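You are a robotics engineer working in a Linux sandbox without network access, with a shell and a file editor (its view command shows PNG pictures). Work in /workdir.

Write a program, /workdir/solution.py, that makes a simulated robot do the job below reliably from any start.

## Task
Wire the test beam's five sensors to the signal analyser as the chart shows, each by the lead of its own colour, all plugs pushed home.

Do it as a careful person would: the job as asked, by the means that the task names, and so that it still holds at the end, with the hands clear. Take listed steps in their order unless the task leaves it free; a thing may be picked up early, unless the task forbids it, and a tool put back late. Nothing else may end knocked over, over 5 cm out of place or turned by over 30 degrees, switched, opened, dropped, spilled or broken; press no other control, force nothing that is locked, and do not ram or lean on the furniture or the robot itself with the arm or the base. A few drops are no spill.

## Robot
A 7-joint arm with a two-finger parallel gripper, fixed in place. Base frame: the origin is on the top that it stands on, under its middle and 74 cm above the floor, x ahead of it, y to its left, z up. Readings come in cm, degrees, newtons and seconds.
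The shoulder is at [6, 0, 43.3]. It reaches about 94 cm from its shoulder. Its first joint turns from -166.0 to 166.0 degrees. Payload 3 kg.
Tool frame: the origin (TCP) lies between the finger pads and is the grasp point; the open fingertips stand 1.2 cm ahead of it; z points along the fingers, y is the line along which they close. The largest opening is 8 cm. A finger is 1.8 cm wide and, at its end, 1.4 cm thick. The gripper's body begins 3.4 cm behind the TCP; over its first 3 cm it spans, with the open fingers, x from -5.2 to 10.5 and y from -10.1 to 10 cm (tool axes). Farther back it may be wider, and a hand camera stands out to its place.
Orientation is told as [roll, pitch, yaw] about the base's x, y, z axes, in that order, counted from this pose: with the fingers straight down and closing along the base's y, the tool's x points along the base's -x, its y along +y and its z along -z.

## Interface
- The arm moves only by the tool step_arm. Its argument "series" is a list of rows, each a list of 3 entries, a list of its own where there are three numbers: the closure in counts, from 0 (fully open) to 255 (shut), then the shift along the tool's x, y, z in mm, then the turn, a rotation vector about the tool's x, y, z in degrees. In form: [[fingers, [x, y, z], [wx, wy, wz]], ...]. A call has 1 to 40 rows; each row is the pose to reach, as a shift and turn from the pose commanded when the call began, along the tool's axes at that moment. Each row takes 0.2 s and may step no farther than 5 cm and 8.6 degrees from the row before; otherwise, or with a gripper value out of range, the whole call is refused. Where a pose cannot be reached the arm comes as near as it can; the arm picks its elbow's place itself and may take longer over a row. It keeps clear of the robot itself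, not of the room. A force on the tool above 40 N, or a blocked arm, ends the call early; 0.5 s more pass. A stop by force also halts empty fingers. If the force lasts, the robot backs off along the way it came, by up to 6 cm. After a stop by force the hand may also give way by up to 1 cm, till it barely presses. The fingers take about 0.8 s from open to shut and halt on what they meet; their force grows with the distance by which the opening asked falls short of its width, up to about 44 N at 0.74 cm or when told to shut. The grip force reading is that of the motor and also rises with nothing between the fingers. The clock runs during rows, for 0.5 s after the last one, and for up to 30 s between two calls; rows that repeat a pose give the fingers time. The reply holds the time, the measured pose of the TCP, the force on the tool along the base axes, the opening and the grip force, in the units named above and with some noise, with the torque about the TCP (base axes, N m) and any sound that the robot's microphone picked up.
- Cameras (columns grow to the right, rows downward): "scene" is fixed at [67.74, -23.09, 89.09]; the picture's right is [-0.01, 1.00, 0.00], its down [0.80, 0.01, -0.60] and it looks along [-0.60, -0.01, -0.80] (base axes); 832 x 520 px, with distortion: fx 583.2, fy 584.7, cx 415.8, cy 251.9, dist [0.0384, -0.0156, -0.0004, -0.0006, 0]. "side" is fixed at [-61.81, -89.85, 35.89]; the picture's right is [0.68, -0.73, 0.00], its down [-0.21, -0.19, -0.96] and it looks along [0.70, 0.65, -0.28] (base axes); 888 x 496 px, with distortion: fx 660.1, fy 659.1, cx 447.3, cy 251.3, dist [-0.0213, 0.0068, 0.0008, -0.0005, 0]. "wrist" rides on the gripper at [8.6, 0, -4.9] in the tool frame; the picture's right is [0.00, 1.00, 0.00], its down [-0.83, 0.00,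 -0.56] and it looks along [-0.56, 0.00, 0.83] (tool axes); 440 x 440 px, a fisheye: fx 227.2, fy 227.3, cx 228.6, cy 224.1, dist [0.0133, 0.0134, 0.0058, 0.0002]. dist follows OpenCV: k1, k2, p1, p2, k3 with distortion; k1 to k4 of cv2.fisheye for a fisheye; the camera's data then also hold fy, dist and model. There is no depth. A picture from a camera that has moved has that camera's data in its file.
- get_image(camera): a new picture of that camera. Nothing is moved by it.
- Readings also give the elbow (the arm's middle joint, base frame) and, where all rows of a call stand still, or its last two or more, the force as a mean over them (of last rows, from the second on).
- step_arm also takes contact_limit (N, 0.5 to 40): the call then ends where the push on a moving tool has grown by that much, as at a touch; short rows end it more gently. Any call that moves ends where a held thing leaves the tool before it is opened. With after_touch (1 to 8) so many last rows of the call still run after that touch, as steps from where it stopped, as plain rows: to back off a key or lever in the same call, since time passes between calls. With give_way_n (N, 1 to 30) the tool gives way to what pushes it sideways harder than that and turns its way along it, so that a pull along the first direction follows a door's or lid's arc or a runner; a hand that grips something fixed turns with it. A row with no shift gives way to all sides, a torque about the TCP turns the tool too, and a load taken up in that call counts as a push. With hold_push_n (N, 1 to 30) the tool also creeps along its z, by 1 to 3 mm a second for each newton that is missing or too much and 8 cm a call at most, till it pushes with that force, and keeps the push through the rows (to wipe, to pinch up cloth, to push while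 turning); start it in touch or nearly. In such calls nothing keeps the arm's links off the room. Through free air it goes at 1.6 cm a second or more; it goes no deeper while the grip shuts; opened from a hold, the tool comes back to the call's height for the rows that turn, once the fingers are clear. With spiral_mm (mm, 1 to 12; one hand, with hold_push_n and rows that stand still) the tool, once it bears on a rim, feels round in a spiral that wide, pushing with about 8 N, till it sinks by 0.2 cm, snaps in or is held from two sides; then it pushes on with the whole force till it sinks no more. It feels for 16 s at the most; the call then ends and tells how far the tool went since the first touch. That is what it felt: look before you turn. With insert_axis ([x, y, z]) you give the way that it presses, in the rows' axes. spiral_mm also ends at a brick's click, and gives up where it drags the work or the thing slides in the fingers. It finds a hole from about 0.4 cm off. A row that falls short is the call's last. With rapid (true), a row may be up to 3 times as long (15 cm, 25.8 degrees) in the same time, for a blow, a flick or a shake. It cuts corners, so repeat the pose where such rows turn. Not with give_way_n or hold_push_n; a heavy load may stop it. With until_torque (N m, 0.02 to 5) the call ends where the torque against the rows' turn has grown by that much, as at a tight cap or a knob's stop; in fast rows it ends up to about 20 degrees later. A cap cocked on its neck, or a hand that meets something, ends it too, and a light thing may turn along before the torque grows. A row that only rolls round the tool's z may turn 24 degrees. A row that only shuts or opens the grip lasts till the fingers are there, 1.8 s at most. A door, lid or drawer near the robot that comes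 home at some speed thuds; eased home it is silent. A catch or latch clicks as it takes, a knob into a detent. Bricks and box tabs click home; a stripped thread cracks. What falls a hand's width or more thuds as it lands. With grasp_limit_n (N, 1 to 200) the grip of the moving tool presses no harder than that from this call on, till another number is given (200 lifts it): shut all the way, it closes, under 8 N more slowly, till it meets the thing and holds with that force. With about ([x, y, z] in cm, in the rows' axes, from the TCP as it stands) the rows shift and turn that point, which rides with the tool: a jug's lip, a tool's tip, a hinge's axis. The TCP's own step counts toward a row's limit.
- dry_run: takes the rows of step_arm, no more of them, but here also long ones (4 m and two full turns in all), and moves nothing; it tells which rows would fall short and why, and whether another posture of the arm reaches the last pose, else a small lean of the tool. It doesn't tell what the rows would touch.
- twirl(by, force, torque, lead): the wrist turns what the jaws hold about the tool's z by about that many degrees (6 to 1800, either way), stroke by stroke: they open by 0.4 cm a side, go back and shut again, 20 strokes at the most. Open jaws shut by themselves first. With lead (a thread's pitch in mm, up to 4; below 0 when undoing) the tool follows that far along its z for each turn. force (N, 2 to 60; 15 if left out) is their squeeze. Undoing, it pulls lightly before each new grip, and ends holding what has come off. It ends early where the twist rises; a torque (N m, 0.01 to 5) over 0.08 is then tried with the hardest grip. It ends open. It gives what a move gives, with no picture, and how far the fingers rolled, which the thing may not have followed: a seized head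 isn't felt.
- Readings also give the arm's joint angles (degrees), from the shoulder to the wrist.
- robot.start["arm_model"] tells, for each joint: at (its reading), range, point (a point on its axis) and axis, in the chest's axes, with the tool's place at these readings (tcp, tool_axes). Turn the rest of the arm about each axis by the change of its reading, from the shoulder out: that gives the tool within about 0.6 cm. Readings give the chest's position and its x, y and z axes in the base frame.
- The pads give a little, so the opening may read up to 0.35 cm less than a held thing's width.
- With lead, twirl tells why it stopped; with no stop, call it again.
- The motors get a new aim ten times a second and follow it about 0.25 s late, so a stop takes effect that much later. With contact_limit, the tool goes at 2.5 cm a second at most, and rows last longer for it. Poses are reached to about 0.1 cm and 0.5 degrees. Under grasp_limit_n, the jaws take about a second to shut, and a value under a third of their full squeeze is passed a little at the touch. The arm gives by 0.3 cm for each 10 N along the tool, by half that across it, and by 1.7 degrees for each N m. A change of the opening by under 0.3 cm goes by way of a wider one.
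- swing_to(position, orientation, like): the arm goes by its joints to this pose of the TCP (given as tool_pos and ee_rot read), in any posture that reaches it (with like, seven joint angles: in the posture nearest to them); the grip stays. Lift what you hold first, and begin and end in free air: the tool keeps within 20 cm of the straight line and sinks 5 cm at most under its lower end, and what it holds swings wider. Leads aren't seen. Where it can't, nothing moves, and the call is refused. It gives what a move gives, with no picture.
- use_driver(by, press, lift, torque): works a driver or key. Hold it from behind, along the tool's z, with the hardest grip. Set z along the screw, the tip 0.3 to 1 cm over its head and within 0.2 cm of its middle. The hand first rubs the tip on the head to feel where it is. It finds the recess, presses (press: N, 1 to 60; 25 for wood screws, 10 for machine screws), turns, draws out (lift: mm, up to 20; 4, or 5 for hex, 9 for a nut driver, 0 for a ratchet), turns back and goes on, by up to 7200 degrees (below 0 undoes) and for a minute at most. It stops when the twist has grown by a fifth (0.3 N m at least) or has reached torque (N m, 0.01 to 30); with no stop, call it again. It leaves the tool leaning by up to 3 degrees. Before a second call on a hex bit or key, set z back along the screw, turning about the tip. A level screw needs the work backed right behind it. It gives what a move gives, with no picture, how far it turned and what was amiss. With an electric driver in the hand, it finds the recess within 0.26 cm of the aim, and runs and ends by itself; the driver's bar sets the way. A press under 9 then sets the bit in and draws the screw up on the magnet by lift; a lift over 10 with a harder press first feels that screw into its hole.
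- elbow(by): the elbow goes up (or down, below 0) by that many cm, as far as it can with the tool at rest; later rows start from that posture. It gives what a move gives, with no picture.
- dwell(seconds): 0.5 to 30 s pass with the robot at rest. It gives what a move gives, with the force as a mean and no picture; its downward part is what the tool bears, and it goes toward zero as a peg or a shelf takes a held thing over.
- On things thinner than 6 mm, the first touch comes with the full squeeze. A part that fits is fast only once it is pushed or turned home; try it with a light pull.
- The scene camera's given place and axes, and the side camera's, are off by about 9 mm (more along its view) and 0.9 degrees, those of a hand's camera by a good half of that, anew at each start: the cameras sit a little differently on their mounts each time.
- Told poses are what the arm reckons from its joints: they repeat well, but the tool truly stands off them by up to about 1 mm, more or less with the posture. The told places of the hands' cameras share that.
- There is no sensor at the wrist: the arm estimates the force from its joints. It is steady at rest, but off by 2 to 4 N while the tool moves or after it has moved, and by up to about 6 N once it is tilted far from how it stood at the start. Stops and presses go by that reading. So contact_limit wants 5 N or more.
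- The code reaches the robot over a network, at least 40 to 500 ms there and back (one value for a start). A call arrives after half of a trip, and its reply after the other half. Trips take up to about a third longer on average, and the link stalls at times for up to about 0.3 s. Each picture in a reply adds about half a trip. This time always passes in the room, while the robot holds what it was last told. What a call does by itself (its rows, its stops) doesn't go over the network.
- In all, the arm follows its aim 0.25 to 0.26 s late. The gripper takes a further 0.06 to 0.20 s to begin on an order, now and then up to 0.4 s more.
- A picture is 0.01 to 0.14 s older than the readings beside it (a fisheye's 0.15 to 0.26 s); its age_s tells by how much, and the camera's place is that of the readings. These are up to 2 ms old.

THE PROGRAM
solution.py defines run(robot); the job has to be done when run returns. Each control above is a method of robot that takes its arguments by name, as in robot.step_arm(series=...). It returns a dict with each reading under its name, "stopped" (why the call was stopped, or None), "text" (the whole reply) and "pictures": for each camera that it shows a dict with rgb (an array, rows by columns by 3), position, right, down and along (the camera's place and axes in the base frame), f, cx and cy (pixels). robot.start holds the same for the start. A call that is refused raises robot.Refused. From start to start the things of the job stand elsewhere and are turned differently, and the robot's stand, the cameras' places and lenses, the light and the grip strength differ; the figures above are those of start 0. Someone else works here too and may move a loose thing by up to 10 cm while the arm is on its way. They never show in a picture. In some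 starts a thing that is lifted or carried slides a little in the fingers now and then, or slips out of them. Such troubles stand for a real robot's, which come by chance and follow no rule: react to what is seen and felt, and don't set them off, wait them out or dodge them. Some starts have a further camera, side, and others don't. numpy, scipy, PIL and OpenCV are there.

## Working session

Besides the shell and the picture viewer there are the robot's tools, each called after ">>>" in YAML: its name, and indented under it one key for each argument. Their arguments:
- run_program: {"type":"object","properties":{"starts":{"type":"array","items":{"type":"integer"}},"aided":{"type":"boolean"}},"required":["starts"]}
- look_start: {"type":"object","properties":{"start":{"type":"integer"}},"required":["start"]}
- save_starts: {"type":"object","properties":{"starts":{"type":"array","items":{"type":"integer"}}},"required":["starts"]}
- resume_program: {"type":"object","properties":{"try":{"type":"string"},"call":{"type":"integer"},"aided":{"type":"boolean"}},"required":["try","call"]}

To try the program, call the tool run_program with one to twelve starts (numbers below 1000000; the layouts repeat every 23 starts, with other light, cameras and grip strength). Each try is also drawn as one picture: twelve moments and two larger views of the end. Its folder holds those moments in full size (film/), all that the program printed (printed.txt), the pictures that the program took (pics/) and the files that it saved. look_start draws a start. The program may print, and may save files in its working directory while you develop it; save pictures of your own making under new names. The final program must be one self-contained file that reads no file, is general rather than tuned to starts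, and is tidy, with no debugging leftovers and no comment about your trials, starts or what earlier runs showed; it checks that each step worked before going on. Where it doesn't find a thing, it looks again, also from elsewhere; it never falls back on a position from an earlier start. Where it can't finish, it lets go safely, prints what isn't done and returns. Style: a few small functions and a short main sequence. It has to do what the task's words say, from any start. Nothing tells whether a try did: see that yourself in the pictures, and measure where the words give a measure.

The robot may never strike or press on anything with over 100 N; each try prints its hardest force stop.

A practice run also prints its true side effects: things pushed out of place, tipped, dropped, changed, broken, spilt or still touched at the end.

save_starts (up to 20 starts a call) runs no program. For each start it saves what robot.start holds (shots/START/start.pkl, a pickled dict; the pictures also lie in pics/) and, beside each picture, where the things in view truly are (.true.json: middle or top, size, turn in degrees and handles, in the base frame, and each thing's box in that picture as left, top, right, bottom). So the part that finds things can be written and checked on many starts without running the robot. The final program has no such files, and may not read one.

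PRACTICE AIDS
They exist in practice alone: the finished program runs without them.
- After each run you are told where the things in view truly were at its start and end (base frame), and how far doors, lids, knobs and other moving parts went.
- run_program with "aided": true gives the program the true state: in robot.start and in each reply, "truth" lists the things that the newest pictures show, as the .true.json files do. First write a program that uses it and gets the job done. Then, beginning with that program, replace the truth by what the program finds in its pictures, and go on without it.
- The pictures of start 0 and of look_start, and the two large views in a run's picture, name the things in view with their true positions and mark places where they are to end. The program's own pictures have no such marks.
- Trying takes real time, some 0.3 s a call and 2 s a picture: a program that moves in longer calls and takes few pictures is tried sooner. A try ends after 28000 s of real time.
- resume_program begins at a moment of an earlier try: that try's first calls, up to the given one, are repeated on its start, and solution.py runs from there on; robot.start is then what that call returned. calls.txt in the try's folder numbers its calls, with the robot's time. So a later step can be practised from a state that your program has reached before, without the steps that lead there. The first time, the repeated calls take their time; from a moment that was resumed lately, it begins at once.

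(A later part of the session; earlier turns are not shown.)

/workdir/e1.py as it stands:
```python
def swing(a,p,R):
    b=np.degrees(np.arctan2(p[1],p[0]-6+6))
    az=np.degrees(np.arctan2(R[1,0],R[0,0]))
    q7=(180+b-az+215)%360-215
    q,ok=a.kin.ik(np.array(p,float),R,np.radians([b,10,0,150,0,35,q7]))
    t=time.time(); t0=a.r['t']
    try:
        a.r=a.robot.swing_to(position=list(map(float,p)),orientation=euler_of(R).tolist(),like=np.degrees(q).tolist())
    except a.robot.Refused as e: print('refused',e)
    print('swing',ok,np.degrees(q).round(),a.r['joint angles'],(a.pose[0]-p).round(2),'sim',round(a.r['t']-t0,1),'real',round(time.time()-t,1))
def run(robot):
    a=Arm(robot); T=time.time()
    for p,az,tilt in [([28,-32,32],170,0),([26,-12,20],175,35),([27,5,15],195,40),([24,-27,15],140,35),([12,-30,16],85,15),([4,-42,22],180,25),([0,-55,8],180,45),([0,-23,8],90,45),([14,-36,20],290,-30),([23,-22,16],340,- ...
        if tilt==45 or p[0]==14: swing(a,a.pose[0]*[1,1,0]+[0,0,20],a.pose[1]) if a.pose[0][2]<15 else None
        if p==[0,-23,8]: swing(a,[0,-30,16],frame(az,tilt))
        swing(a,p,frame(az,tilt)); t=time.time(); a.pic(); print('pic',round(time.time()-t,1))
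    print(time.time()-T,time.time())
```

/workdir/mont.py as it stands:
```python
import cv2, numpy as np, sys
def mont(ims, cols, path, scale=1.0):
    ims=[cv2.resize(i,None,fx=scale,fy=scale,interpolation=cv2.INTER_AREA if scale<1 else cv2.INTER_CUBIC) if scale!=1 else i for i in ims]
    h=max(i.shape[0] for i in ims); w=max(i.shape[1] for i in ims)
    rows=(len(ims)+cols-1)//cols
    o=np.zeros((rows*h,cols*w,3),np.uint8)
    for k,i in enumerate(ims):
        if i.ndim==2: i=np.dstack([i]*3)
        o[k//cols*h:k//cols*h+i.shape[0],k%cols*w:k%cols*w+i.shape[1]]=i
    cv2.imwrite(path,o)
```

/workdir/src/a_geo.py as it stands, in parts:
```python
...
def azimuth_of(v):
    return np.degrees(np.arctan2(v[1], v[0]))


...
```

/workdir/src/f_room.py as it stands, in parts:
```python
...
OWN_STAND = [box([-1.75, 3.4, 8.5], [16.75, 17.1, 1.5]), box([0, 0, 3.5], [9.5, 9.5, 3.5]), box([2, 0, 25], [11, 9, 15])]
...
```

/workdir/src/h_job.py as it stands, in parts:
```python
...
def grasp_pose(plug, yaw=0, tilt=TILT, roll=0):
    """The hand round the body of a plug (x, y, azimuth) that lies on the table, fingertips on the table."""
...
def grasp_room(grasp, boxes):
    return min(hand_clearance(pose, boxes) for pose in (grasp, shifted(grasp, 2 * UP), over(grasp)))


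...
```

```bash
cd /workdir; cat exp/e1.py; cat dev.py v1.py v3.py d11.py
```

```text
def snap(arm, tag):
    _S['tag'] = tag
    for cam in ('scene', 'side'):
        if cam in arm.robot.start['pictures']:
            r = arm.robot.get_image(camera=cam)
            if cam == 'scene': T = r.get('truth') or []
    log(tag, arm.pose, [(t['centre'], t.get('yaw'), t.get('tilt'), t.get('top_z')) for t in T if t['name'].startswith('green')])


def seat(bench, row, index, drop, azimuth):
    arm = bench.arm
    ok = push_home(arm, plugging_pose(row.socket(index), azimuth, drop))
    arm.set_fingers(OPENING + .5)
    arm.move(shifted(arm.pose, 4.5 * UP + 2.8 * heading(azimuth)))
    arm.move(shifted(arm.pose, 4 * UP))
    row.filled[index] = 'green'


def run(robot):
    V = VARIANT[tuple(robot.start['tool_pos'])]
    arm = Arm(robot)
    bench = Bench(arm)
    view = bench.survey()
    drop = pick_up(bench, 'green', view)
    p = arm.pose
    S = np.array([-3., -48, 0])
    arm.move(hand_pose([p[0] + 2, p[1] - 10, 25], p[3], 35), hand_pose([3, -38, 50], p[3] + 20, 20))
    arm.move(hand_pose(S + [1, 2, 52], 200, 0), hand_pose(S + [0, -2, 48], 280, -40))
    snap(arm, 'turned')
    arm.move(hand_pose(S + [4, -2, 44], 290, -45), hand_pose(S + [14, 0, 41], 305, -45), hand_pose(S + [22, 4, 37], 320, -45), step=1.5)
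    snap(arm, 'touch')
    row, index = bench.analyser, 0
    az = plugging_azimuth(bench, row, index)
    arm.move(hand_pose([23, -36, 28], 335, -45), step=2)
    snap(arm, 'lay')
    arm.move(shifted(plugging_pose(row.socket(index), az, drop), 8.5 * UP - 1.5 * heading(az)), step=2)
    snap(arm, 'above')
    seat(bench, row, index, drop, az)
    come_back(arm)
    snap(arm, 'first')
    drop = pick_up(bench, 'green')
    row, index = bench.beam, 2
    az = plugging_azimuth(bench, row, index) + (30 if V == 3 else 0)
    p = arm.pose
    arm.move(hand_pose([p[0] + 3, p[1] + 2, 12], p[3], 10), hand_pose([12, -37, 12], 295, -20))
    snap(arm, 'turn2')
    way = {0: [([22, -28, 12], 340), ([25.5, -12, 11], 350)], 1: [([22, -28, 12], 340), ([27, -12, 11], 350), ([26, 14, 11], 360)],
           2: [([28, -34, 17], 320), ([30, -22, 20], 335), ([30, -8, 18], 345)], 3: [([22, -28, 12], 340), ([28, -12, 10.5], 360), ([28, -3, 9.5], 385)]}[V]
    for place, a in way:
        arm.move(hand_pose(place, a, -45))
        snap(arm, 'way')
    arm.move(shifted(plugging_pose(row.socket(index), az, drop), 2 * UP))
    snap(arm, 'above2')
    seat(bench, row, index, drop, az)
    come_back(arm)
    snap(arm, 'done')
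    bench.view_from(hand_pose([26, -12, 28], 175, 30))
    arm.move(hand_pose([10, -45, 30], 180, 0))
import pickle,time,glob,sys
from mont import mont
for f in sorted(glob.glob('/workdir/src/[a-y]_*.py')): exec(compile(open(f).read(),f,'exec'))
np.set_printoptions(suppress=True,linewidth=200,precision=2)
def calib008(s,ks=(1,2,3,4,0,9,10,8),pitch=4.8,top=5.6,verbose=False):
    L=pickle.load(open(f'runs/008_start{s}/log.pkl','rb')); m=np.zeros(6)
    V=[View(p,m) for p in L]
    A=Row(6,4.,5.2,1.3); B=Row(5,pitch,top,.7)
    ok=A.find(V[1],.12),B.find(V[1],.12); S=[]
    for k in ks:
        for row in (A,B):
            for i in row.free():
                p=row.spot(V[k],i,1.9)
                if p is not None and np.linalg.norm(p-V[k].place)<32: S.append((V[k],row,i,V[k].pixels(p)))
        e=calibrate(m,[A,B],S)
        if verbose: print(k,len(S),m,A.pose,B.pose,round(e,3))
    return L,V,m,A,B,S,e
log=print
from base import *
from mont import mont
import sys
L=pickle.load(open(sys.argv[1]+'/log.pkl','rb'))
a,b=(int(sys.argv[2]),int(sys.argv[3])) if len(sys.argv)>2 else (0,999)
def im(p):
    i=p['rgb'][...,::-1].copy(); cv2.putText(i,p['tag'],(5,20),0,.6,(0,255,255),2); return i
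W=[im(p) for p in L[a:b] if p['cam']=='wrist']; S=[im(p) for p in L[a:b] if p['cam']!='wrist']
print(len(L),len(W),len(S))
if W: mont(W,4,'v/a.png',.85)
if S: mont(S,2,'v/b.png',.8)
# montage of fixed-camera pictures, cropped round the work area
import pickle,sys,cv2,numpy as np
from mont import mont
def crop(p,lo=(-12,-62,0),hi=(36,16,float(sys.argv[5]) if len(sys.argv)>5 else 30)):
    import itertools
    P=np.array(list(itertools.product(*zip(lo,hi))),float); A=np.column_stack([p['right'],p['down'],p['along']]); l=(P-p['position'])@A
    uv=l[:,:2]/l[:,2:]*p['f']+[p['cx'],p['cy']]; a=np.maximum(uv.min(0),0).astype(int); b=uv.max(0).astype(int)
    i=p['rgb'][a[1]:b[1],a[0]:b[0],::-1]; k=500/i.shape[1]; i=cv2.resize(i,None,fx=k,fy=k,interpolation=cv2.INTER_AREA)
    cv2.putText(i,p['tag'],(5,20),0,.6,(0,255,255),2); return i
L=[p for p in pickle.load(open(sys.argv[1]+'/log.pkl','rb')) if p['cam']==sys.argv[2]]
a,b=(int(sys.argv[3]),int(sys.argv[4])) if len(sys.argv)>3 else (0,99)
mont([crop(p) for p in L[a:b]],3,'v/b.png')
from dev import *
import re,os
def surveys():
    for d in sorted(glob.glob('runs/0[01][0-9]_start*')):
        if not os.path.exists(d+'/log.txt'): continue
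        t=open(d+'/log.txt').read(); m=re.search(r'survey \[(.*?)\] \[(.*?)\] \[(.*?)\] \[(.*?)\]',t)
        if m:
            k=[int(x)-1 for x in re.findall(r'p(\d+)\] chart',t)]
            yield d,[np.array(g.split(),float) for g in m.groups()],k
def patch(view,pose,height,u,v):
    v,u=grid(height+v,u).transpose(2,0,1)
    return view.sample(chart_points(pose,u.ravel(),v.ravel()).reshape(*u.shape,3))
if __name__=='__main__':
    I=[]
    for d,(m,A,B,C),ks in surveys():
        if d[5:8] in('011','012'): continue
        L=pickle.load(open(d+'/log.pkl','rb'))
        for k in ks:
            v=View(L[k],m); pose,fit=find_chart(v)
            I.append(np.vstack([patch(v,pose,h,np.arange(16,21,.04),np.arange(2.1,-2.1,-.04)) for h in CHART_ROWS]).astype(np.uint8)[...,::-1]); print(d,pose,fit)
    for s in (1,3,7,8,17,18):
        L=pickle.load(open(f'runs/008_start{s}/log.pkl','rb')); v=View(L[0],np.load(f'v/m{s}.pkl',allow_pickle=True) if 0 else np.zeros(6)); pose,fit=find_chart(v); print(s,pose,fit)
        I.append(np.vstack([patch(v,pose,h,np.arange(16,21,.04),np.arange(2.1,-2.1,-.04)) for h in CHART_ROWS]).astype(np.uint8)[...,::-1])
    mont(I,14,'v/a.png',.9)
```

View /workdir/start0/pics/000_scene.png

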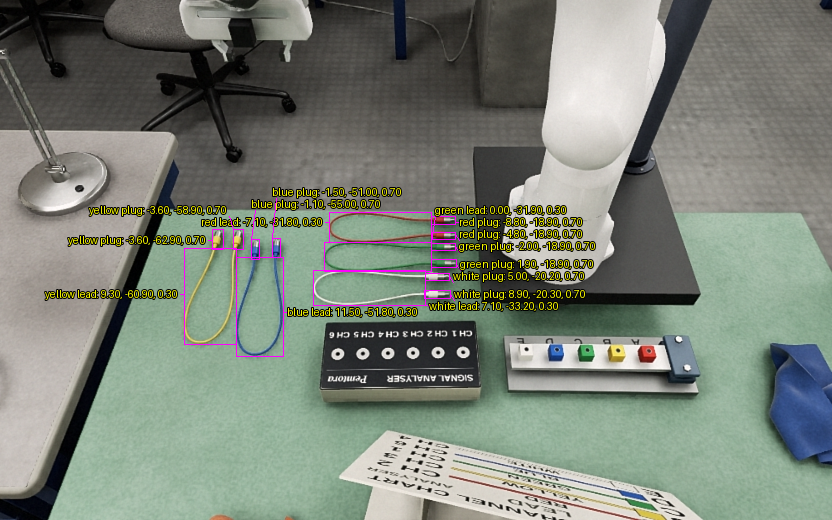

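```bash
cd /workdir; ls runs | tail -20; cat runs/012_start12/log.txt | cut -c1-260; cat runs/012_start12/printed.txt | head; python -c "
import json;d=json.load(open('shots/0/pics/000_scene.true.json'));print(type(d));
for t in (d if isinstance(d,list) else d['things']): print(str(t)[:230])"
```

```text
008_start18
008_start3
008_start7
008_start8
009_start0
009_start12
009_start2
009_start5
010_start0
010_start12
010_start19
010_start2
011_start0
011_start12
011_start19
011_start2
012_start0
012_start12
012_start19
012_start2
[21 c13 p4] chart [ 38.84  -7.38 -18.38] [2 3 1 6 4] [0.89 0.91 0.89 0.9  0.87] [0.71 0.74 0.63 0.87 0.71]
[36 c19 p6] survey [ 0.27 -0.24  0.25 -0.17  0.18 -0.25] [ 22.25 -25.24   5.28 -94.03] [ 22.44   3.47   5.68 -89.99] [ 38.84  -7.38 -18.38] {'red': 1, 'yellow': 2, 'green': 0, 'blue': 5, 'white': 3} {'red': 0, 'yellow': 1, 'green': 2, 'blue': 3, 'white': 4} 0.
[42 c22 p7] plugs green [array([ -2.13, -18.4 ,  93.75,   0.8 ]), array([  1.8 , -18.3 ,  93.  ,   0.78])]
[42 c22 p7] options [(1.1606631755828836, (0, 45, 0), array([ -2.13, -18.4 ,  93.75])), (1.3947283887863131, (0, 45, 0), array([  1.8, -18.3,  93. ]))]
[51 c27 p8] close [ -1.98 -18.77  90.75] 0.88 [0.3 0.  0. ] 0.16
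[60 c31 p8] gripped -0.01 1.27
[72 c36 p10] turned [ -2.98 -50.07  48.01 -79.89 -39.9    0.23] [([-3.8, -46.5, 31.0], None, None, 50.7), ([-3.2, -49.3, 47.2], 89.0, 6, None), ([-5.2, -47.1, 6.9], -70.0, 4, None)]
[77 c39 p12] touch [ 18.93 -44.06  36.91 -40.22 -44.9   -0.28] [([14.6, -40.5, 21.2], None, None, 39.9), ([18.2, -43.5, 36.1], 129.0, 2, None), ([4.6, -43.4, 1.4], -65.0, 58, None)]
[77 c39 p12] azimuth 0 1.5
[80 c42 p14] lay [ 22.99 -35.92  28.04 -25.01 -45.3    0.21] [([16.8, -34.1, 13.9], None, None, 31.0), ([22.2, -35.5, 27.3], 144.0, 1, None), ([4.7, -43.1, 0.7], -54.0, 90, None)]
[84 c45 p16] above [ 22.32 -15.18  16.83  -3.94 -44.7    0.14] [([13.4, -24.0, 6.5], None, None, 19.8), ([21.4, -15.1, 16.1], 165.0, 2, None), ([5.2, -43.2, 0.7], -28.0, 90, None)]
[93 c48 p16] pushed [ 0.08 -0.01 -1.13] [-0.4, -0.8, 1.7] True
[104 c56 p18] first [ 14.07 -36.99  21.03 -69.9  -19.9   -0.28] [([12.7, -23.5, 3.6], None, None, 10.5), ([23.0, -15.3, 6.5], 165.0, 1, None), ([4.9, -43.0, 0.7], -27.0, 90, None)]
[110 c59 p19] plugs green [array([  4.8 , -43.07, 242.25,   0.87]), array([ 26.05,  -9.5 , 222.  ,   0.57])]
[110 c59 p19] options [(0.23999999999999658, (0, 45, 0), array([  4.8 , -43.07, 242.25]))]
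[118 c64 p20] close [  4.77 -43.02 242.25] 0.89 [ 0. -0. -0.] 0.0
[128 c68 p20] gripped -0.01 1.29
[129 c69 p20] azimuth 20 1.3
[134 c72 p22] turn2 [ 12.04 -37.04  12.08 -65.07 -19.9    0.19] [([13.0, -23.0, 7.1], None, None, 14.9), ([23.0, -15.3, 6.5], 165.0, 1, None), ([11.8, -36.6, 11.1], 10.0, 25, None)]
[136 c75 p24] way [ 28.01 -33.96  16.93 -39.99 -45.2   -0.21] [([20.1, -25.3, 10.8], None, None, 20.7), ([23.0, -15.3, 6.5], 165.0, 1, None), ([27.4, -33.5, 16.2], 34.0, 1, None)]
[139 c78 p26] way [ 29.97 -22.08  20.03 -25.26 -44.9   -0.14] [([21.8, -21.2, 12.0], None, None, 23.6), ([23.0, -15.3, 6.5], 165.0, 1, None), ([29.3, -21.7, 19.3], 49.0, 1, None)]
[142 c81 p28] way [ 29.99  -7.99  18.06 -14.91 -44.6    0.21] [([23.3, -14.8, 11.2], None, None, 21.5), ([23.0, -15.3, 6.5], 165.0, 1, None), ([29.2, -7.8, 17.3], 59.0, 1, None)]
[144 c84 p30] above2 [ 23.16   3.75  10.84  20.14 -45.3    0.35] [([21.1, -10.1, 8.7], None, None, 14.4), ([23.0, -15.3, 6.5], 165.0, 1, None), ([22.4, 3.4, 10.2], 94.0, 0, None)]
[152 c87 p30] pushed [ 0.01 -0.06 -1.23] [0.2, -0.2, 0.6] True
[164 c95 p32] done [ 14.06 -37.02  20.99 -69.97 -20.1   -0.09] [([21.0, -9.9, 7.5], None, None, 11.3), ([23.0, -15.3, 6.5], 165.0, 1, None), ([22.5, 3.4, 6.9], 94.0, 0, None)]
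[174 c99 p33] real 315.36
<class 'dict'>
{'name': 'red lead', 'centre': [-7.1, -31.8, 0.3], 'corners': [[-9.4, -40.4, 0.2], [-5.1, -40.5, 0.2], [-4.8, -21.0, 0.7], [-8.8, -21.0, 0.7]], 'top_z': 0.7, 'box': [329, 212, 431, 242]}
{'name': 'red plug', 'centre': [-8.8, -18.9, 0.7], 'size': [1.4, 1.4, 4.6], 'yaw': 180.0, 'tilt': 90, 'foot_top_z': [0.0, 1.4], 'box': [431, 216, 455, 224]}
{'name': 'red plug', 'centre': [-4.8, -18.9, 0.7], 'size': [1.4, 1.4, 4.6], 'yaw': 0.0, 'tilt': 90, 'foot_top_z': [0.0, 1.4], 'box': [431, 232, 455, 239]}
{'name': 'yellow lead', 'centre': [9.3, -60.9, 0.3], 'corners': [[-1.5, -62.9, 0.7], [17.9, -63.0, 0.2], [17.9, -58.8, 0.2], [-1.5, -58.9, 0.7]], 'top_z': 0.7, 'box': [184, 248, 236, 344]}
{'name': 'yellow plug', 'centre': [-3.6, -62.9, 0.7], 'size': [1.4, 1.4, 4.6], 'yaw': -90.0, 'tilt': 90, 'foot_top_z': [0.0, 1.4], 'box': [212, 229, 223, 249]}
{'name': 'yellow plug', 'centre': [-3.6, -58.9, 0.7], 'size': [1.4, 1.4, 4.6], 'yaw': 90.0, 'tilt': 90, 'foot_top_z': [0.0, 1.4], 'box': [233, 229, 243, 249]}
{'name': 'green lead', 'centre': [0.0, -31.9, 0.3], 'corners': [[-1.8, -40.9, 0.2], [1.8, -40.9, 0.2], [1.9, -21.0, 0.7], [-2.0, -21.0, 0.7]], 'top_z': 0.7, 'box': [324, 242, 431, 271]}
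{'name': 'green plug', 'centre': [-2.0, -18.9, 0.7], 'size': [1.4, 1.4, 4.6], 'yaw': 180.0, 'tilt': 90, 'foot_top_z': [-0.1, 1.5], 'box': [431, 243, 455, 250]}
{'name': 'green plug', 'centre': [1.9, -18.9, 0.7], 'size': [1.4, 1.4, 4.6], 'yaw': 0.0, 'tilt': 90, 'foot_top_z': [0.0, 1.4], 'box': [431, 259, 456, 267]}
{'name': 'blue lead', 'centre': [11.5, -51.8, 0.3], 'corners': [[1.0, -54.8, 0.7], [20.2, -53.1, 0.2], [19.9, -48.9, 0.2], [0.6, -50.8, 0.7]], 'top_z': 0.7, 'box': [236, 257, 283, 356]}
{'name': 'blue plug', 'centre': [-1.1, -55.0, 0.7], 'size': [1.4, 1.4, 4.6], 'yaw': -85.0, 'tilt': 90, 'foot_top_z': [0.0, 1.4], 'box': [251, 239, 259, 259]}
{'name': 'blue plug', 'centre': [-1.5, -51.0, 0.7], 'size': [1.4, 1.4, 4.6], 'yaw': 96.0, 'tilt': 90, 'foot_top_z': [0.0, 1.4], 'box': [272, 238, 280, 257]}
{'name': 'white lead', 'centre': [7.1, -33.2, 0.3], 'corners': [[5.1, -41.8, 0.2], [9.3, -41.8, 0.2], [8.9, -22.3, 0.7], [5.0, -22.3, 0.7]], 'top_z': 0.7, 'box': [313, 270, 425, 305]}
{'name': 'white plug', 'centre': [5.0, -20.2, 0.7], 'size': [1.4, 1.4, 4.6], 'yaw': 180.0, 'tilt': 90, 'foot_top_z': [0.0, 1.4], 'box': [425, 273, 449, 280]}
{'name': 'white plug', 'centre': [8.9, -20.3, 0.7], 'size': [1.4, 1.4, 4.6], 'yaw': 0.0, 'tilt': 90, 'foot_top_z': [0.0, 1.4], 'box': [424, 290, 450, 298]}
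```

```bash
cd /workdir; python v3.py runs/012_start12 scene 0 99 30; cat runs/012_start12/moves.txt | cut -c1-200 | sed -n 20,100p
```

```text
28 step_arm  53.2 [-1.59, -19.56, 3.12] [0.2, 45.2, -89.2] [-0.2, 1.7, -0.3] 2.17 [-126, 40, 14, 148, -36, 44, 16]  
29 step_arm {'contact_limit': 7} 57.1 [-1.72, -19.67, 1.51] [0.2, 45.2, -89.2] [0.1, 1.2, 1.2] 2.17 [-125, 43, 13, 146, -38, 43, 17] stopped in row 16: the force on the tool changed by as much as was 
30 step_arm  58.4 [-1.72, -19.67, 1.51] [0.2, 45.2, -89.2] [0.1, 1.1, 0.6] 2.17 [-125, 43, 13, 146, -38, 43, 17]  
31 step_arm  60.0 [-1.71, -19.69, 1.6] [0.2, 45.2, -89.2] [-0.8, 1.5, 1.5] 1.27 [-125, 43, 13, 146, -38, 43, 17]  
32 step_arm  61.5 [-1.91, -23.11, 7.01] [0.2, 45.2, -89.2] [0.7, 0.9, -1.0] 1.27 [-127, 34, 18, 146, -30, 51, 11]  
33 step_arm  65.4 [3.16, -37.87, 50.04] [-0.3, 20.1, -69.4] [-0.4, 0.2, -0.5] 1.27 [-125, -23, 30, 127, 1, 91, -30]  
34 step_arm  71.5 [-2.98, -50.07, 48.01] [-0.3, -39.9, 100.3] [0.1, 1.9, 0.0] 1.29 [-104, 18, 10, 87, -13, 114, -195]  
37 step_arm  77.0 [18.93, -44.06, 36.91] [0.4, -44.9, 139.5] [-0.2, -0.2, -0.4] 1.29 [-86, 15, 22, 110, -21, 99, -197]  
40 step_arm  80.2 [22.99, -35.92, 28.04] [-0.3, -45.3, 155.2] [-1.3, -1.2, -0.7] 1.29 [-84, 13, 30, 128, -26, 84, -195]  
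43 step_arm  84.4 [22.32, -15.18, 16.83] [-0.2, -44.7, 176.2] [-0.3, -0.8, 1.2] 1.29 [-74, 11, 41, 159, -30, 59, -180]  
46 step_arm  86.9 [23.74, -15.46, 9.26] [0.3, -45.1, 175.7] [-1.6, -0.5, 0.0] 1.29 [-67, 31, 30, 150, -45, 57, -167]  
47 step_arm  88.4 [23.91, -15.3, 9.07] [0.2, -45.1, 175.8] [-1.4, -1.3, -0.1] 1.29 [-67, 32, 30, 150, -45, 57, -167]  
48 step_arm {'contact_limit': 17} 93.2 [23.89, -15.34, 7.31] [0.2, -45.1, 175.7] [-0.4, -0.8, 1.7] 1.29 [-66, 35, 28, 148, -48, 56, -165] stopped in row 20: the force on the tool changed by as much as
49 step_arm  94.7 [23.76, -15.3, 7.32] [-0.1, -44.7, 176.0] [-0.5, -0.5, 0.4] 2.59 [-66, 35, 28, 149, -48, 55, -165]  
50 step_arm  96.2 [26.57, -15.47, 11.8] [-0.3, -45.0, 176.2] [-1.6, 0.2, -0.9] 2.59 [-67, 28, 34, 148, -39, 60, -171]  
51 step_arm  97.7 [26.52, -15.5, 15.83] [-0.3, -45.0, 176.2] [-0.7, 0.3, -2.1] 2.59 [-70, 19, 39, 151, -32, 63, -176]  
52 step_arm  99.2 [23.53, -15.46, 19.91] [-0.3, -45.0, 176.2] [-0.4, -1.0, -1.6] 2.59 [-73, 4, 43, 158, -23, 63, -187]  
53 step_arm  100.9 [20.95, -22.04, 20.09] [-0.1, -44.8, 160.1] [0.6, -0.6, -1.9] 2.59 [-80, 8, 34, 152, -24, 66, -186]  
54 step_arm  103.6 [14.07, -36.99, 21.03] [0.3, -19.9, 110.0] [1.5, 1.0, -0.3] 2.59 [-94, 6, 17, 146, -6, 47, -182]  
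57 step_arm  108.6 [14.05, -40.94, 22.02] [0.2, 19.9, 0.0] [0.4, 1.4, -1.9] 2.59 [-92, 6, 17, 148, -35, 38, -45]  
58 dwell {'seconds': 0.5} 109.8 [14.06, -40.95, 22.03] [0.2, 19.9, 0.0] [0.5, 1.4, -2.0] 2.59 [-92, 6, 17, 148, -35, 38, -45]  
60 step_arm  112.3 [14.05, -40.95, 22.02] [0.2, 19.9, 0.0] [0.5, 1.4, -1.9] 2.09 [-92, 6, 17, 148, -35, 38, -45]  
61 step_arm  115.2 [6.81, -39.31, 17.91] [-0.2, 45.1, 62.1] [0.5, -0.4, -0.7] 2.09 [-92, 8, 7, 157, -135, 34, -16]  
62 step_arm  117.1 [6.86, -39.17, 7.03] [-0.2, 45.1, 62.1] [-1.2, 0.2, 0.2] 2.09 [-92, 31, 9, 149, -144, 48, -5]  
63 dwell {'seconds': 0.5} 118.3 [6.86, -39.17, 7.03] [-0.2, 45.1, 62.1] [-1.0, 0.1, 0.2] 2.09 [-92, 31, 9, 149, -144, 48, -5]  
65 step_arm  120.4 [5.14, -42.23, 3.14] [0.3, 44.8, 62.5] [-0.9, 0.8, -0.1] 2.09 [-95, 40, 8, 141, -147, 48, -6]  
66 step_arm {'contact_limit': 7} 124.7 [5.16, -42.33, 1.51] [-0.1, 45.2, 62.2] [-1.3, 0.2, 3.9] 2.09 [-94, 43, 7, 139, -148, 49, -4]  
67 step_arm  126.0 [5.16, -42.33, 1.51] [-0.1, 45.2, 62.2] [-1.3, 0.1, 3.8] 2.11 [-94, 43, 7, 139, -148, 49, -4]  
68 step_arm  127.7 [5.17, -42.33, 1.51] [0.0, 45.2, 62.2] [-1.4, 0.2, 3.4] 1.29 [-94, 43, 7, 139, -148, 49, -4]  
69 step_arm  129.2 [6.74, -39.1, 6.88] [0.2, 44.9, 62.6] [-1.1, -0.2, -1.0] 1.3 [-94, 32, 10, 149, -144, 48, -6]  
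70 step_arm  133.5 [12.04, -37.04, 12.08] [-0.2, -19.9, 115.0] [-1.7, -0.4, -1.4] 1.3 [-123, 28, 38, 143, -38, 41, -166]  
73 step_arm  136.2 [28.01, -33.96, 16.93] [0.3, -45.2, 139.8] [-1.8, -0.3, 0.3] 1.29 [-97, 40, 45, 120, -32, 83, -168]  
76 step_arm  138.8 [29.97, -22.08, 20.03] [0.2, -44.9, 154.6] [-0.8, -0.6, -0.1] 1.29 [-97, 29, 58, 137, -30, 78, -167]  
79 step_arm  141.5 [29.99, -7.99, 18.06] [-0.3, -44.6, 165.3] [-1.0, -0.4, -2.0] 1.29 [-90, 29, 66, 150, -28, 70, -158]  
82 step_arm  144.2 [23.16, 3.75, 10.84] [-0.5, -45.3, -159.5] [-0.4, -0.3, -0.2] 1.29 [-57, 42, 53, 157, -51, 63, -146]  
85 step_arm  146.3 [23.3, 3.81, 9.66] [0.3, -44.8, -160.0] [-1.8, 0.8, 0.1] 1.29 [-55, 44, 50, 156, -53, 62, -145]  
86 step_arm  147.8 [23.21, 3.75, 9.45] [0.3, -45.3, -160.5] [-1.8, 0.9, 0.0] 1.29 [-54, 44, 50, 156, -53, 62, -144]  
87 step_arm {'contact_limit': 17} 152.4 [23.26, 3.71, 7.61] [-0.1, -45.1, -159.9] [0.2, -0.2, 0.6] 1.29 [-52, 48, 46, 154, -57, 62, -143] stopped in row 19: the force on the tool changed by as much as
88 step_arm  153.9 [23.24, 3.78, 7.61] [-0.2, -44.8, -159.9] [-0.7, 0.0, -0.3] 2.59 [-52, 47, 46, 154, -57, 62, -143]  
89 step_arm  155.4 [25.87, 4.72, 12.09] [-0.1, -44.8, -159.9] [0.3, 0.5, -0.3] 2.59 [-57, 42, 57, 154, -47, 66, -148]  
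90 step_arm  156.9 [25.91, 4.75, 16.09] [-0.1, -44.8, -159.9] [-0.2, 0.3, -1.6] 2.59 [-65, 36, 68, 157, -40, 69, -151]  
91 step_arm  158.5 [22.89, 4.68, 20.02] [-0.1, -44.8, -159.9] [1.2, 0.6, -1.4] 2.59 [-82, 32, 88, 164, -34, 72, -153]  
92 step_arm  161.2 [20.98, -22.01, 19.96] [-0.1, -45.1, 160.0] [-0.7, 0.7, -0.4] 2.59 [-124, 31, 74, 150, -44, 80, -168]  
93 step_arm  163.9 [14.06, -37.02, 20.99] [0.1, -20.1, 110.0] [0.2, 0.7, -0.6] 2.59 [-155, 29, 75, 144, -37, 57, -159]  
96 step_arm  169.3 [26.0, -11.97, 28.02] [-0.2, 30.0, -5.2] [-0.6, -0.9, -1.5] 2.59 [-94, -83, 81, 160, 51, 96, -70]  
97 dwell {'seconds': 0.5} 170.6 [26.0, -11.98, 28.02] [-0.2, 30.0, -5.1] [-0.6, -0.8, -1.6] 2.59 [-94, -83, 81, 160, 51, 96, -70]  
99 step_arm  174.4 [10.04, -45.02, 29.86] [0.0, -0.1, 0.0] [0.7, 1.5, -1.1] 2.59 [-164, -20, 80, 144, 30, 44, -107]  
```

View /workdir/v/b.png

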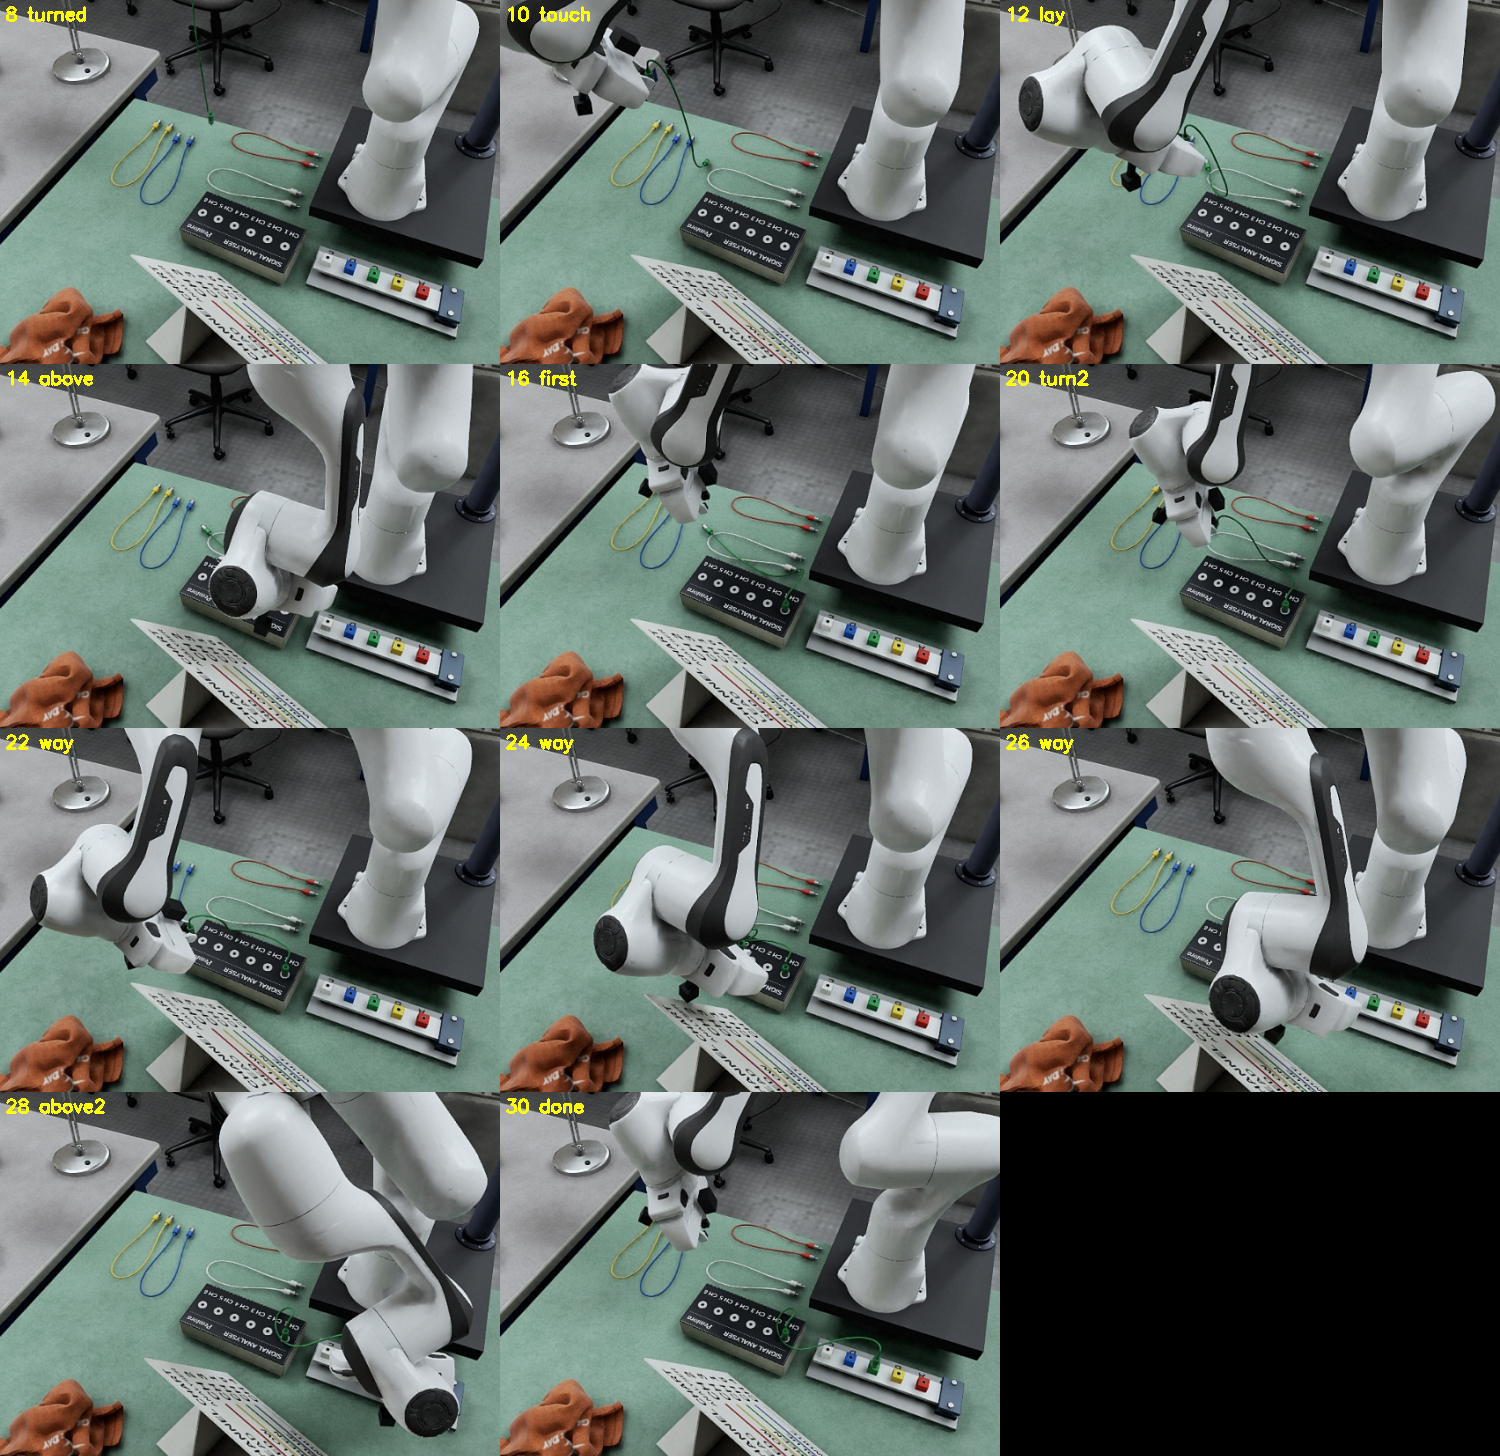

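```bash
cd /workdir; cat base.py | head -60; ls; python - <<'E'
import json
d=json.load(open('shots/0/pics/000_scene.true.json'))
print(d.keys())
for t in d['things'][15:]: print(str(t)[:260])
E
```

```text
import numpy as np, cv2, pickle, time
from scipy.spatial.transform import Rotation as Rot
DOWN=np.diag([-1.,1.,-1.])
UP=np.array([0,0,1.])
def unit(v):
    v=np.asarray(v,float); return v/np.linalg.norm(v,axis=-1,keepdims=True)
def rot(v): return cv2.Rodrigues(np.asarray(v,float))[0]
def rotvec(R): return Rot.from_matrix(R).as_rotvec()
def pose_of(r):
    return np.array(r['tool_pos'],float), Rot.from_euler('xyz',r['ee_rot'],degrees=True).as_matrix()@DOWN
def euler_of(R): return Rot.from_matrix(R@DOWN).as_euler('xyz',degrees=True)
def frame(az,tilt):
    """tool x heads to azimuth az (deg); tilt>0 raises the camera side (fingers point towards az)."""
    a,t=np.radians([az,tilt]); h=np.array([np.cos(a),np.sin(a),0])
    z=np.sin(t)*h-np.cos(t)*UP; x=np.cos(t)*h+np.sin(t)*UP
    return np.column_stack([x,np.cross(z,x),z])
class Kin:
    def __init__(s,start):
        m=start['arm_model']; c=np.array(start['chest position'])
        s.at=np.radians(m['at']); s.lim=np.radians(m['range']); s.pt=np.array(m['point'])+c; s.ax=unit(m['axis'])
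        s.tcp=np.array(m['tcp'])+c; s.R=np.array(m['tool_axes']).T
    def fk(s,q):
        R=np.eye(3); t=np.zeros(3); P=[];A=[]
        for i in range(7):
            P.append(R@s.pt[i]+t); A.append(R@s.ax[i])
            Ri=rot(s.ax[i]*(q[i]-s.at[i]))
            t=t+R@(s.pt[i]-Ri@s.pt[i]); R=R@Ri
        return R@s.tcp+t,R@s.R,np.array(P),np.array(A)
    def ik(s,p,R,q,n=100):
        q=np.array(q,float)
        for _ in range(n):
            p0,R0,P,A=s.fk(q)
            e=np.r_[p-p0,30*rotvec(R@R0.T)]
            if np.linalg.norm(e)<.02: return q,True
            J=np.vstack([np.cross(A,p0-P).T,30*A.T])
            free=np.ones(7)
            for _ in range(3):
                Jf=J*free
                dq=Jf.T@np.linalg.solve(Jf@Jf.T+1*np.eye(6),e)
                hit=((q<=s.lim[:,0])&(dq<0))|((q>=s.lim[:,1])&(dq>0))
                if not hit.any(): break
                free[hit]=0
            dq*=min(1,.3/np.abs(dq).max())
            q=np.clip(q+dq,s.lim[:,0],s.lim[:,1])
        return q,False
def cam_of(pic):
    return np.array(pic['position'],float),np.column_stack([pic['right'],pic['down'],pic['along']])
def project(pic,X,cam=None):
    c,R=cam or cam_of(pic)
    Y=(np.asarray(X,float)-c)@R; d=pic['dist']
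    if pic['model']=='fisheye':
        r=np.hypot(Y[...,0],Y[...,1])+1e-9; th=np.arctan2(r,Y[...,2]); t2=th*th
        k=th*(1+t2*(d[0]+t2*(d[1]+t2*(d[2]+t2*d[3]))))/r
        x,y=Y[...,0]*k,Y[...,1]*k
    else:
        a,b=Y[...,0]/Y[...,2],Y[...,1]/Y[...,2]; r2=a*a+b*b; k=1+r2*(d[0]+r2*(d[1]+r2*d[4]))
        x=a*k+2*d[2]*a*b+d[3]*(r2+2*a*a); y=b*k+d[2]*(r2+2*b*b)+2*d[3]*a*b
    return np.stack([pic['f']*x+pic['cx'],pic['fy']*y+pic['cy']],-1)
def rays(pic,uv,cam=None):
    c,R=cam or cam_of(pic); uv=np.asarray(uv,float); d=pic['dist']
arm0.py
base.py
d1.py
d10.py
d11.py
d2.py
d3.py
d4.py
d5.py
d6.py
d7.py
d8.py
d9.py
dev.py
e1.py
exp
exp.sh
m1.py
m2.py
mk.sh
mont.py
pics
runs
shots
solution.py
src
start0
t1.py
t2.py
t3.py
v
v1.py
v2.py
v3.py
dict_keys(['time_s', 'things'])
```

```bash
cd /workdir; cat > d12.py <<'E'
from dev import *
import json
def plugs_of(s):
    out={}
    for cam in ('scene','wrist','side'):
        try: T=json.load(open(f'shots/{s}/pics/000_{cam}.true.json'))['things']
        except: continue
        for t in T:
            c=t['name'].split()[0]
            if t['name'].endswith('plug'):
                if all(np.linalg.norm(np.subtract(t['centre'],p))>.2 for p in out.setdefault(c,{}).setdefault('p',[])): out[c]['p'].append(t['centre'])
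            elif t['name'].endswith('lead'): out.setdefault(c,{})['lead']=t
    res={}
    for c,o in out.items():
        if 'lead' not in o or 'p' not in o: continue
        cs=np.array(o['lead']['corners']); res[c]=[]
        for p in o['p']:
            k=np.linalg.norm(cs[:,:2]-p[:2],axis=1).argmin()
            res[c].append(np.r_[p[:2],azimuth_of(np.array(p)-cs[k])%360])
    return res
if __name__=='__main__':
  for s in range(23):
    R=plugs_of(s); line=f'{s:2d} '
    for c in ('red','green','white','blue','yellow'):
        line+=f' {c[0]}:'
        for p in R.get(c,[]):
            best=[y for y in (0,10,-10,20,-20) if grasp_room(grasp_pose(p,y),OWN_STAND)>.8]
            line+=f'({p[0]:.0f},{p[1]:.0f},{p[2]:.0f})'+('' if best and best[0]==0 else f'y{best[0]}' if best else 'X')
    print(line)
E
python d12.py
```

```text
 0  r:(-9,-19,90)(-5,-19,90) g:(-2,-19,90)(2,-19,90) w:(5,-20,90)(9,-20,90) b:(-1,-55,185)(-2,-51,185) y:(-4,-63,180)(-4,-59,180)
 1  r:(-9,-17,87)(-5,-17,87) g:(-2,-19,90)(2,-19,87) w:(5,-17,90)(9,-17,90) b:(5,-56,200)(4,-52,202) y:(-4,-63,180)(-4,-59,180)
 2  r:(-9,-19,90)(-5,-19,90) g:(-2,-19,90)(2,-19,90) w:(5,-19,90)(9,-19,90) b:(-1,-55,180)(-1,-51,183) y:(2,-63,180)(2,-59,177)
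 3  r:(-9,-19,90)(-5,-19,90) g:(-2,-19,90)(2,-19,90) w:(5,-19,90)(9,-19,90) b:(-1,-54,139)(2,-51,139) y:(6,-63,166)(8,-59,166)
 4  r:(-9,-19,90)(-5,-19,90) g:(-2,-19,90)(2,-19,90) w:(5,-19,90)(9,-19,90) b:(-0,-55,174)(0,-52,174) y:(-4,-63,180)(-4,-59,180)
 5  r:(-9,-19,90)(-5,-19,90) g:(-2,-19,90)(2,-19,90) w:(5,-19,90)(9,-19,90) b:(8,-56,207)(6,-52,205) y:(-4,-63,180)(-4,-59,180)
 6  r:(-9,-19,90)(-5,-19,90) g:(-2,-19,90)(2,-19,90) w:(5,-19,90)(9,-19,90) b:(-1,-56,171)(0,-52,171) y:(-2,-63,174)(-2,-59,174)
 7  r:(-9,-24,90)(-5,-24,90) g:(-2,-24,90)(2,-24,90) w:(5,-24,90)(9,-24,90) b:(4,-61,163)(5,-58,163) y:(-4,-68,180)(-4,-64,180)
 8  r:(-9,-19,90)(-5,-19,90) g:(-2,-19,90)(2,-19,90) w:(5,-19,90)(9,-19,90) b:(-3,-55,175)(-3,-51,177) y:(-4,-63,180)(-4,-59,180)
 9  r:(-9,-24,90)(-5,-24,90) g:(-2,-24,90)(2,-24,90) w:(5,-24,90)(9,-24,90) b:(-1,-62,163)(0,-58,161) y:(7,-68,180)(7,-62,169)
10  r:(-9,-19,90)(-5,-19,90) g:(-2,-19,90)(2,-19,90) w:(5,-19,90)(9,-19,90) b:(6,-56,200)(5,-52,203) y:(-4,-63,180)(-4,-59,180)
11  r:(-9,-22,90)(-5,-22,87) g:(-2,-24,90)(2,-24,90) w:(5,-23,90)(9,-24,90) b:(5,-60,175)(5,-56,175) y:(-4,-68,180)(-4,-64,180)
12  r:(-9,-19,90)(-5,-19,90) g:(-2,-19,90)(2,-19,90) w:(5,-19,90)(9,-19,90) b:(-1,-55,186)(-2,-51,185) y:(-4,-63,180)(-4,-59,180)
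13  r:(-9,-19,90)(-5,-19,90) g:(-2,-19,90)(2,-19,90) w:(5,-19,90)(9,-19,90) b:(2,-55,193)(2,-51,191) y:(-4,-63,180)(-4,-59,180)
14  r:(-9,-19,90)(-5,-19,90) g:(-2,-19,90)(2,-19,90) w:(5,-19,90)(9,-19,90) b:(4,-55,202)(3,-51,202) y:(-4,-63,180)(-3,-59,180)
15  r:(-9,-18,90)(-5,-19,90) g:(-2,-19,90)(2,-19,90) w:(5,-19,90)(9,-19,90) b:(4,-56,160)(6,-52,160) y:(-4,-63,180)(-4,-59,180)
16  r:(-9,-19,90)(-5,-19,90) g:(-2,-19,90)(2,-19,87) w:(5,-19,90)(9,-19,90) b:(-3,-55,188)(-3,-51,189) y:(6,-63,183)(6,-59,183)
17  r:(-9,-24,90)(-5,-24,90) g:(-4,-17,63)y10(-0,-19,61) w:(5,-25,90)(9,-25,90) b:(7,-60,149)(9,-57,151) y:(-4,-68,180)(-4,-64,180)
18  r:(-9,-19,90)(-5,-19,90) g:(-2,-19,90)(2,-19,90) w:(5,-19,90)(9,-19,90) b:(-3,-56,172)(-2,-52,172) y:(4,-62,157)(5,-59,157)
19  r:(-9,-19,90)(-5,-19,90) g:(-2,-19,90)(2,-19,90) w:(5,-21,90)(9,-21,90) b:(-3,-55,180)(-3,-51,177) y:(-4,-63,180)(-4,-59,180)
20  r:(-9,-19,90)(-5,-19,90) g:(-2,-19,90)(2,-19,87) w:(5,-19,90)(9,-19,90) b:(-3,-56,180)(-4,-52,180) y:(4,-63,203)(3,-59,202)
21  r:(-9,-19,90)(-5,-19,90) g:(-2,-19,90)(2,-19,87) w:(5,-19,90)(9,-19,90) b:(5,-56,155)(6,-52,153) y:(-4,-63,180)(-4,-59,180)
22  r:(-9,-19,90)(-5,-19,90) g:(-2,-19,90)(2,-19,90) w:(5,-17,87)(9,-17,90) b:(4,-57,197)(2,-53,199) y:(-4,-63,180)(-4,-59,180)
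```

```bash
cd /workdir; for d in runs/011_start* runs/012_start{0,2,19}; do echo == $d; grep -E "first|close|gripped|spot|CRASH|Trouble:|plugs|NOTE" $d/log.txt | cut -c1-230 | tail -n +4; done
```

```text
== runs/011_start0
[80 c39 p10] CRASH Traceback (most recent call last):
== runs/011_start12
[90 c45 p12] CRASH Traceback (most recent call last):
== runs/011_start19
== runs/011_start2
[91 c45 p12] CRASH Traceback (most recent call last):
== runs/012_start0
[107 c62 p20] first [ 13.97 -37.04  21.06 -70.1  -19.8    0.28] [([11.6, -26.0, 4.4], None, None, 10.4), ([4.9, -43.4, 1.3], -66.0, 60, None), ([22.9, -16.3, 6.5], -176.0, 1, None)]
[113 c65 p21] plugs green [array([  4.52, -43.6 , 205.5 ,   0.81]), array([  6.67, -42.9 ,  12.  ,   0.57])]
[120 c70 p22] close [  4.55 -43.5  206.25] 0.82 [ 0. -0. -0.] 0.12
[126 c74 p22] gripped 1.3 0.0
[126 c74 p22] CRASH Traceback (most recent call last):
    plug, height, well_held = close_on(bench, colour, plug, style)
  File "solution.py", line 730, in close_on
    raise Trouble(f'the fingers did not close on the {colour} plug')
<run_path>.Trouble: the fingers did not close on the green plug
== runs/012_start2
[113 c62 p20] first [ 13.92 -37.02  21.08 -70.03 -19.8    0.09] [([13.1, -30.9, 4.7], None, None, 10.4), ([22.4, -15.6, 6.5], 170.0, 1, None), ([4.7, -51.0, 1.9], -43.0, 36, None)]
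[120 c65 p21] plugs green [array([  3.92, -52.2 , 231.75,   0.75]), array([ 25.27, -10.5 , 229.5 ,   0.58])]
[128 c70 p22] close [  4.22 -51.65 240.75] 0.72 [ 0. -0. -0.] 0.07
[135 c74 p22] gripped 1.66 0.0
[135 c74 p22] CRASH Traceback (most recent call last):
    plug, height, well_held = close_on(bench, colour, plug, style)
  File "solution.py", line 730, in close_on
    raise Trouble(f'the fingers did not close on the {colour} plug')
<run_path>.Trouble: the fingers did not close on the green plug
== runs/012_start19
[103 c56 p18] first [ 14.06 -36.99  21.08 -69.9  -19.8   -0.  ] [([12.6, -24.3, 4.2], None, None, 10.4), ([7.1, -41.3, 0.7], 148.0, 90, None), ([22.8, -15.2, 6.5], 176.0, 0, None)]
[109 c59 p19] plugs green [array([  7.1 , -41.32, 239.25,   0.88]), array([ 25.9 ,  -9.27, 232.5 ,   0.6 ]), array([  9.22, -22.12, 125.25,   0.57])]
[118 c64 p20] close [  7.07 -41.32 239.25] 0.88 [-0.26  0.15  0.  ] 0.02
[127 c68 p20] gripped -0.01 1.3
[128 c69 p20] CRASH Traceback (most recent call last):
<run_path>.Trouble: there is no room for the hand at a socket
```

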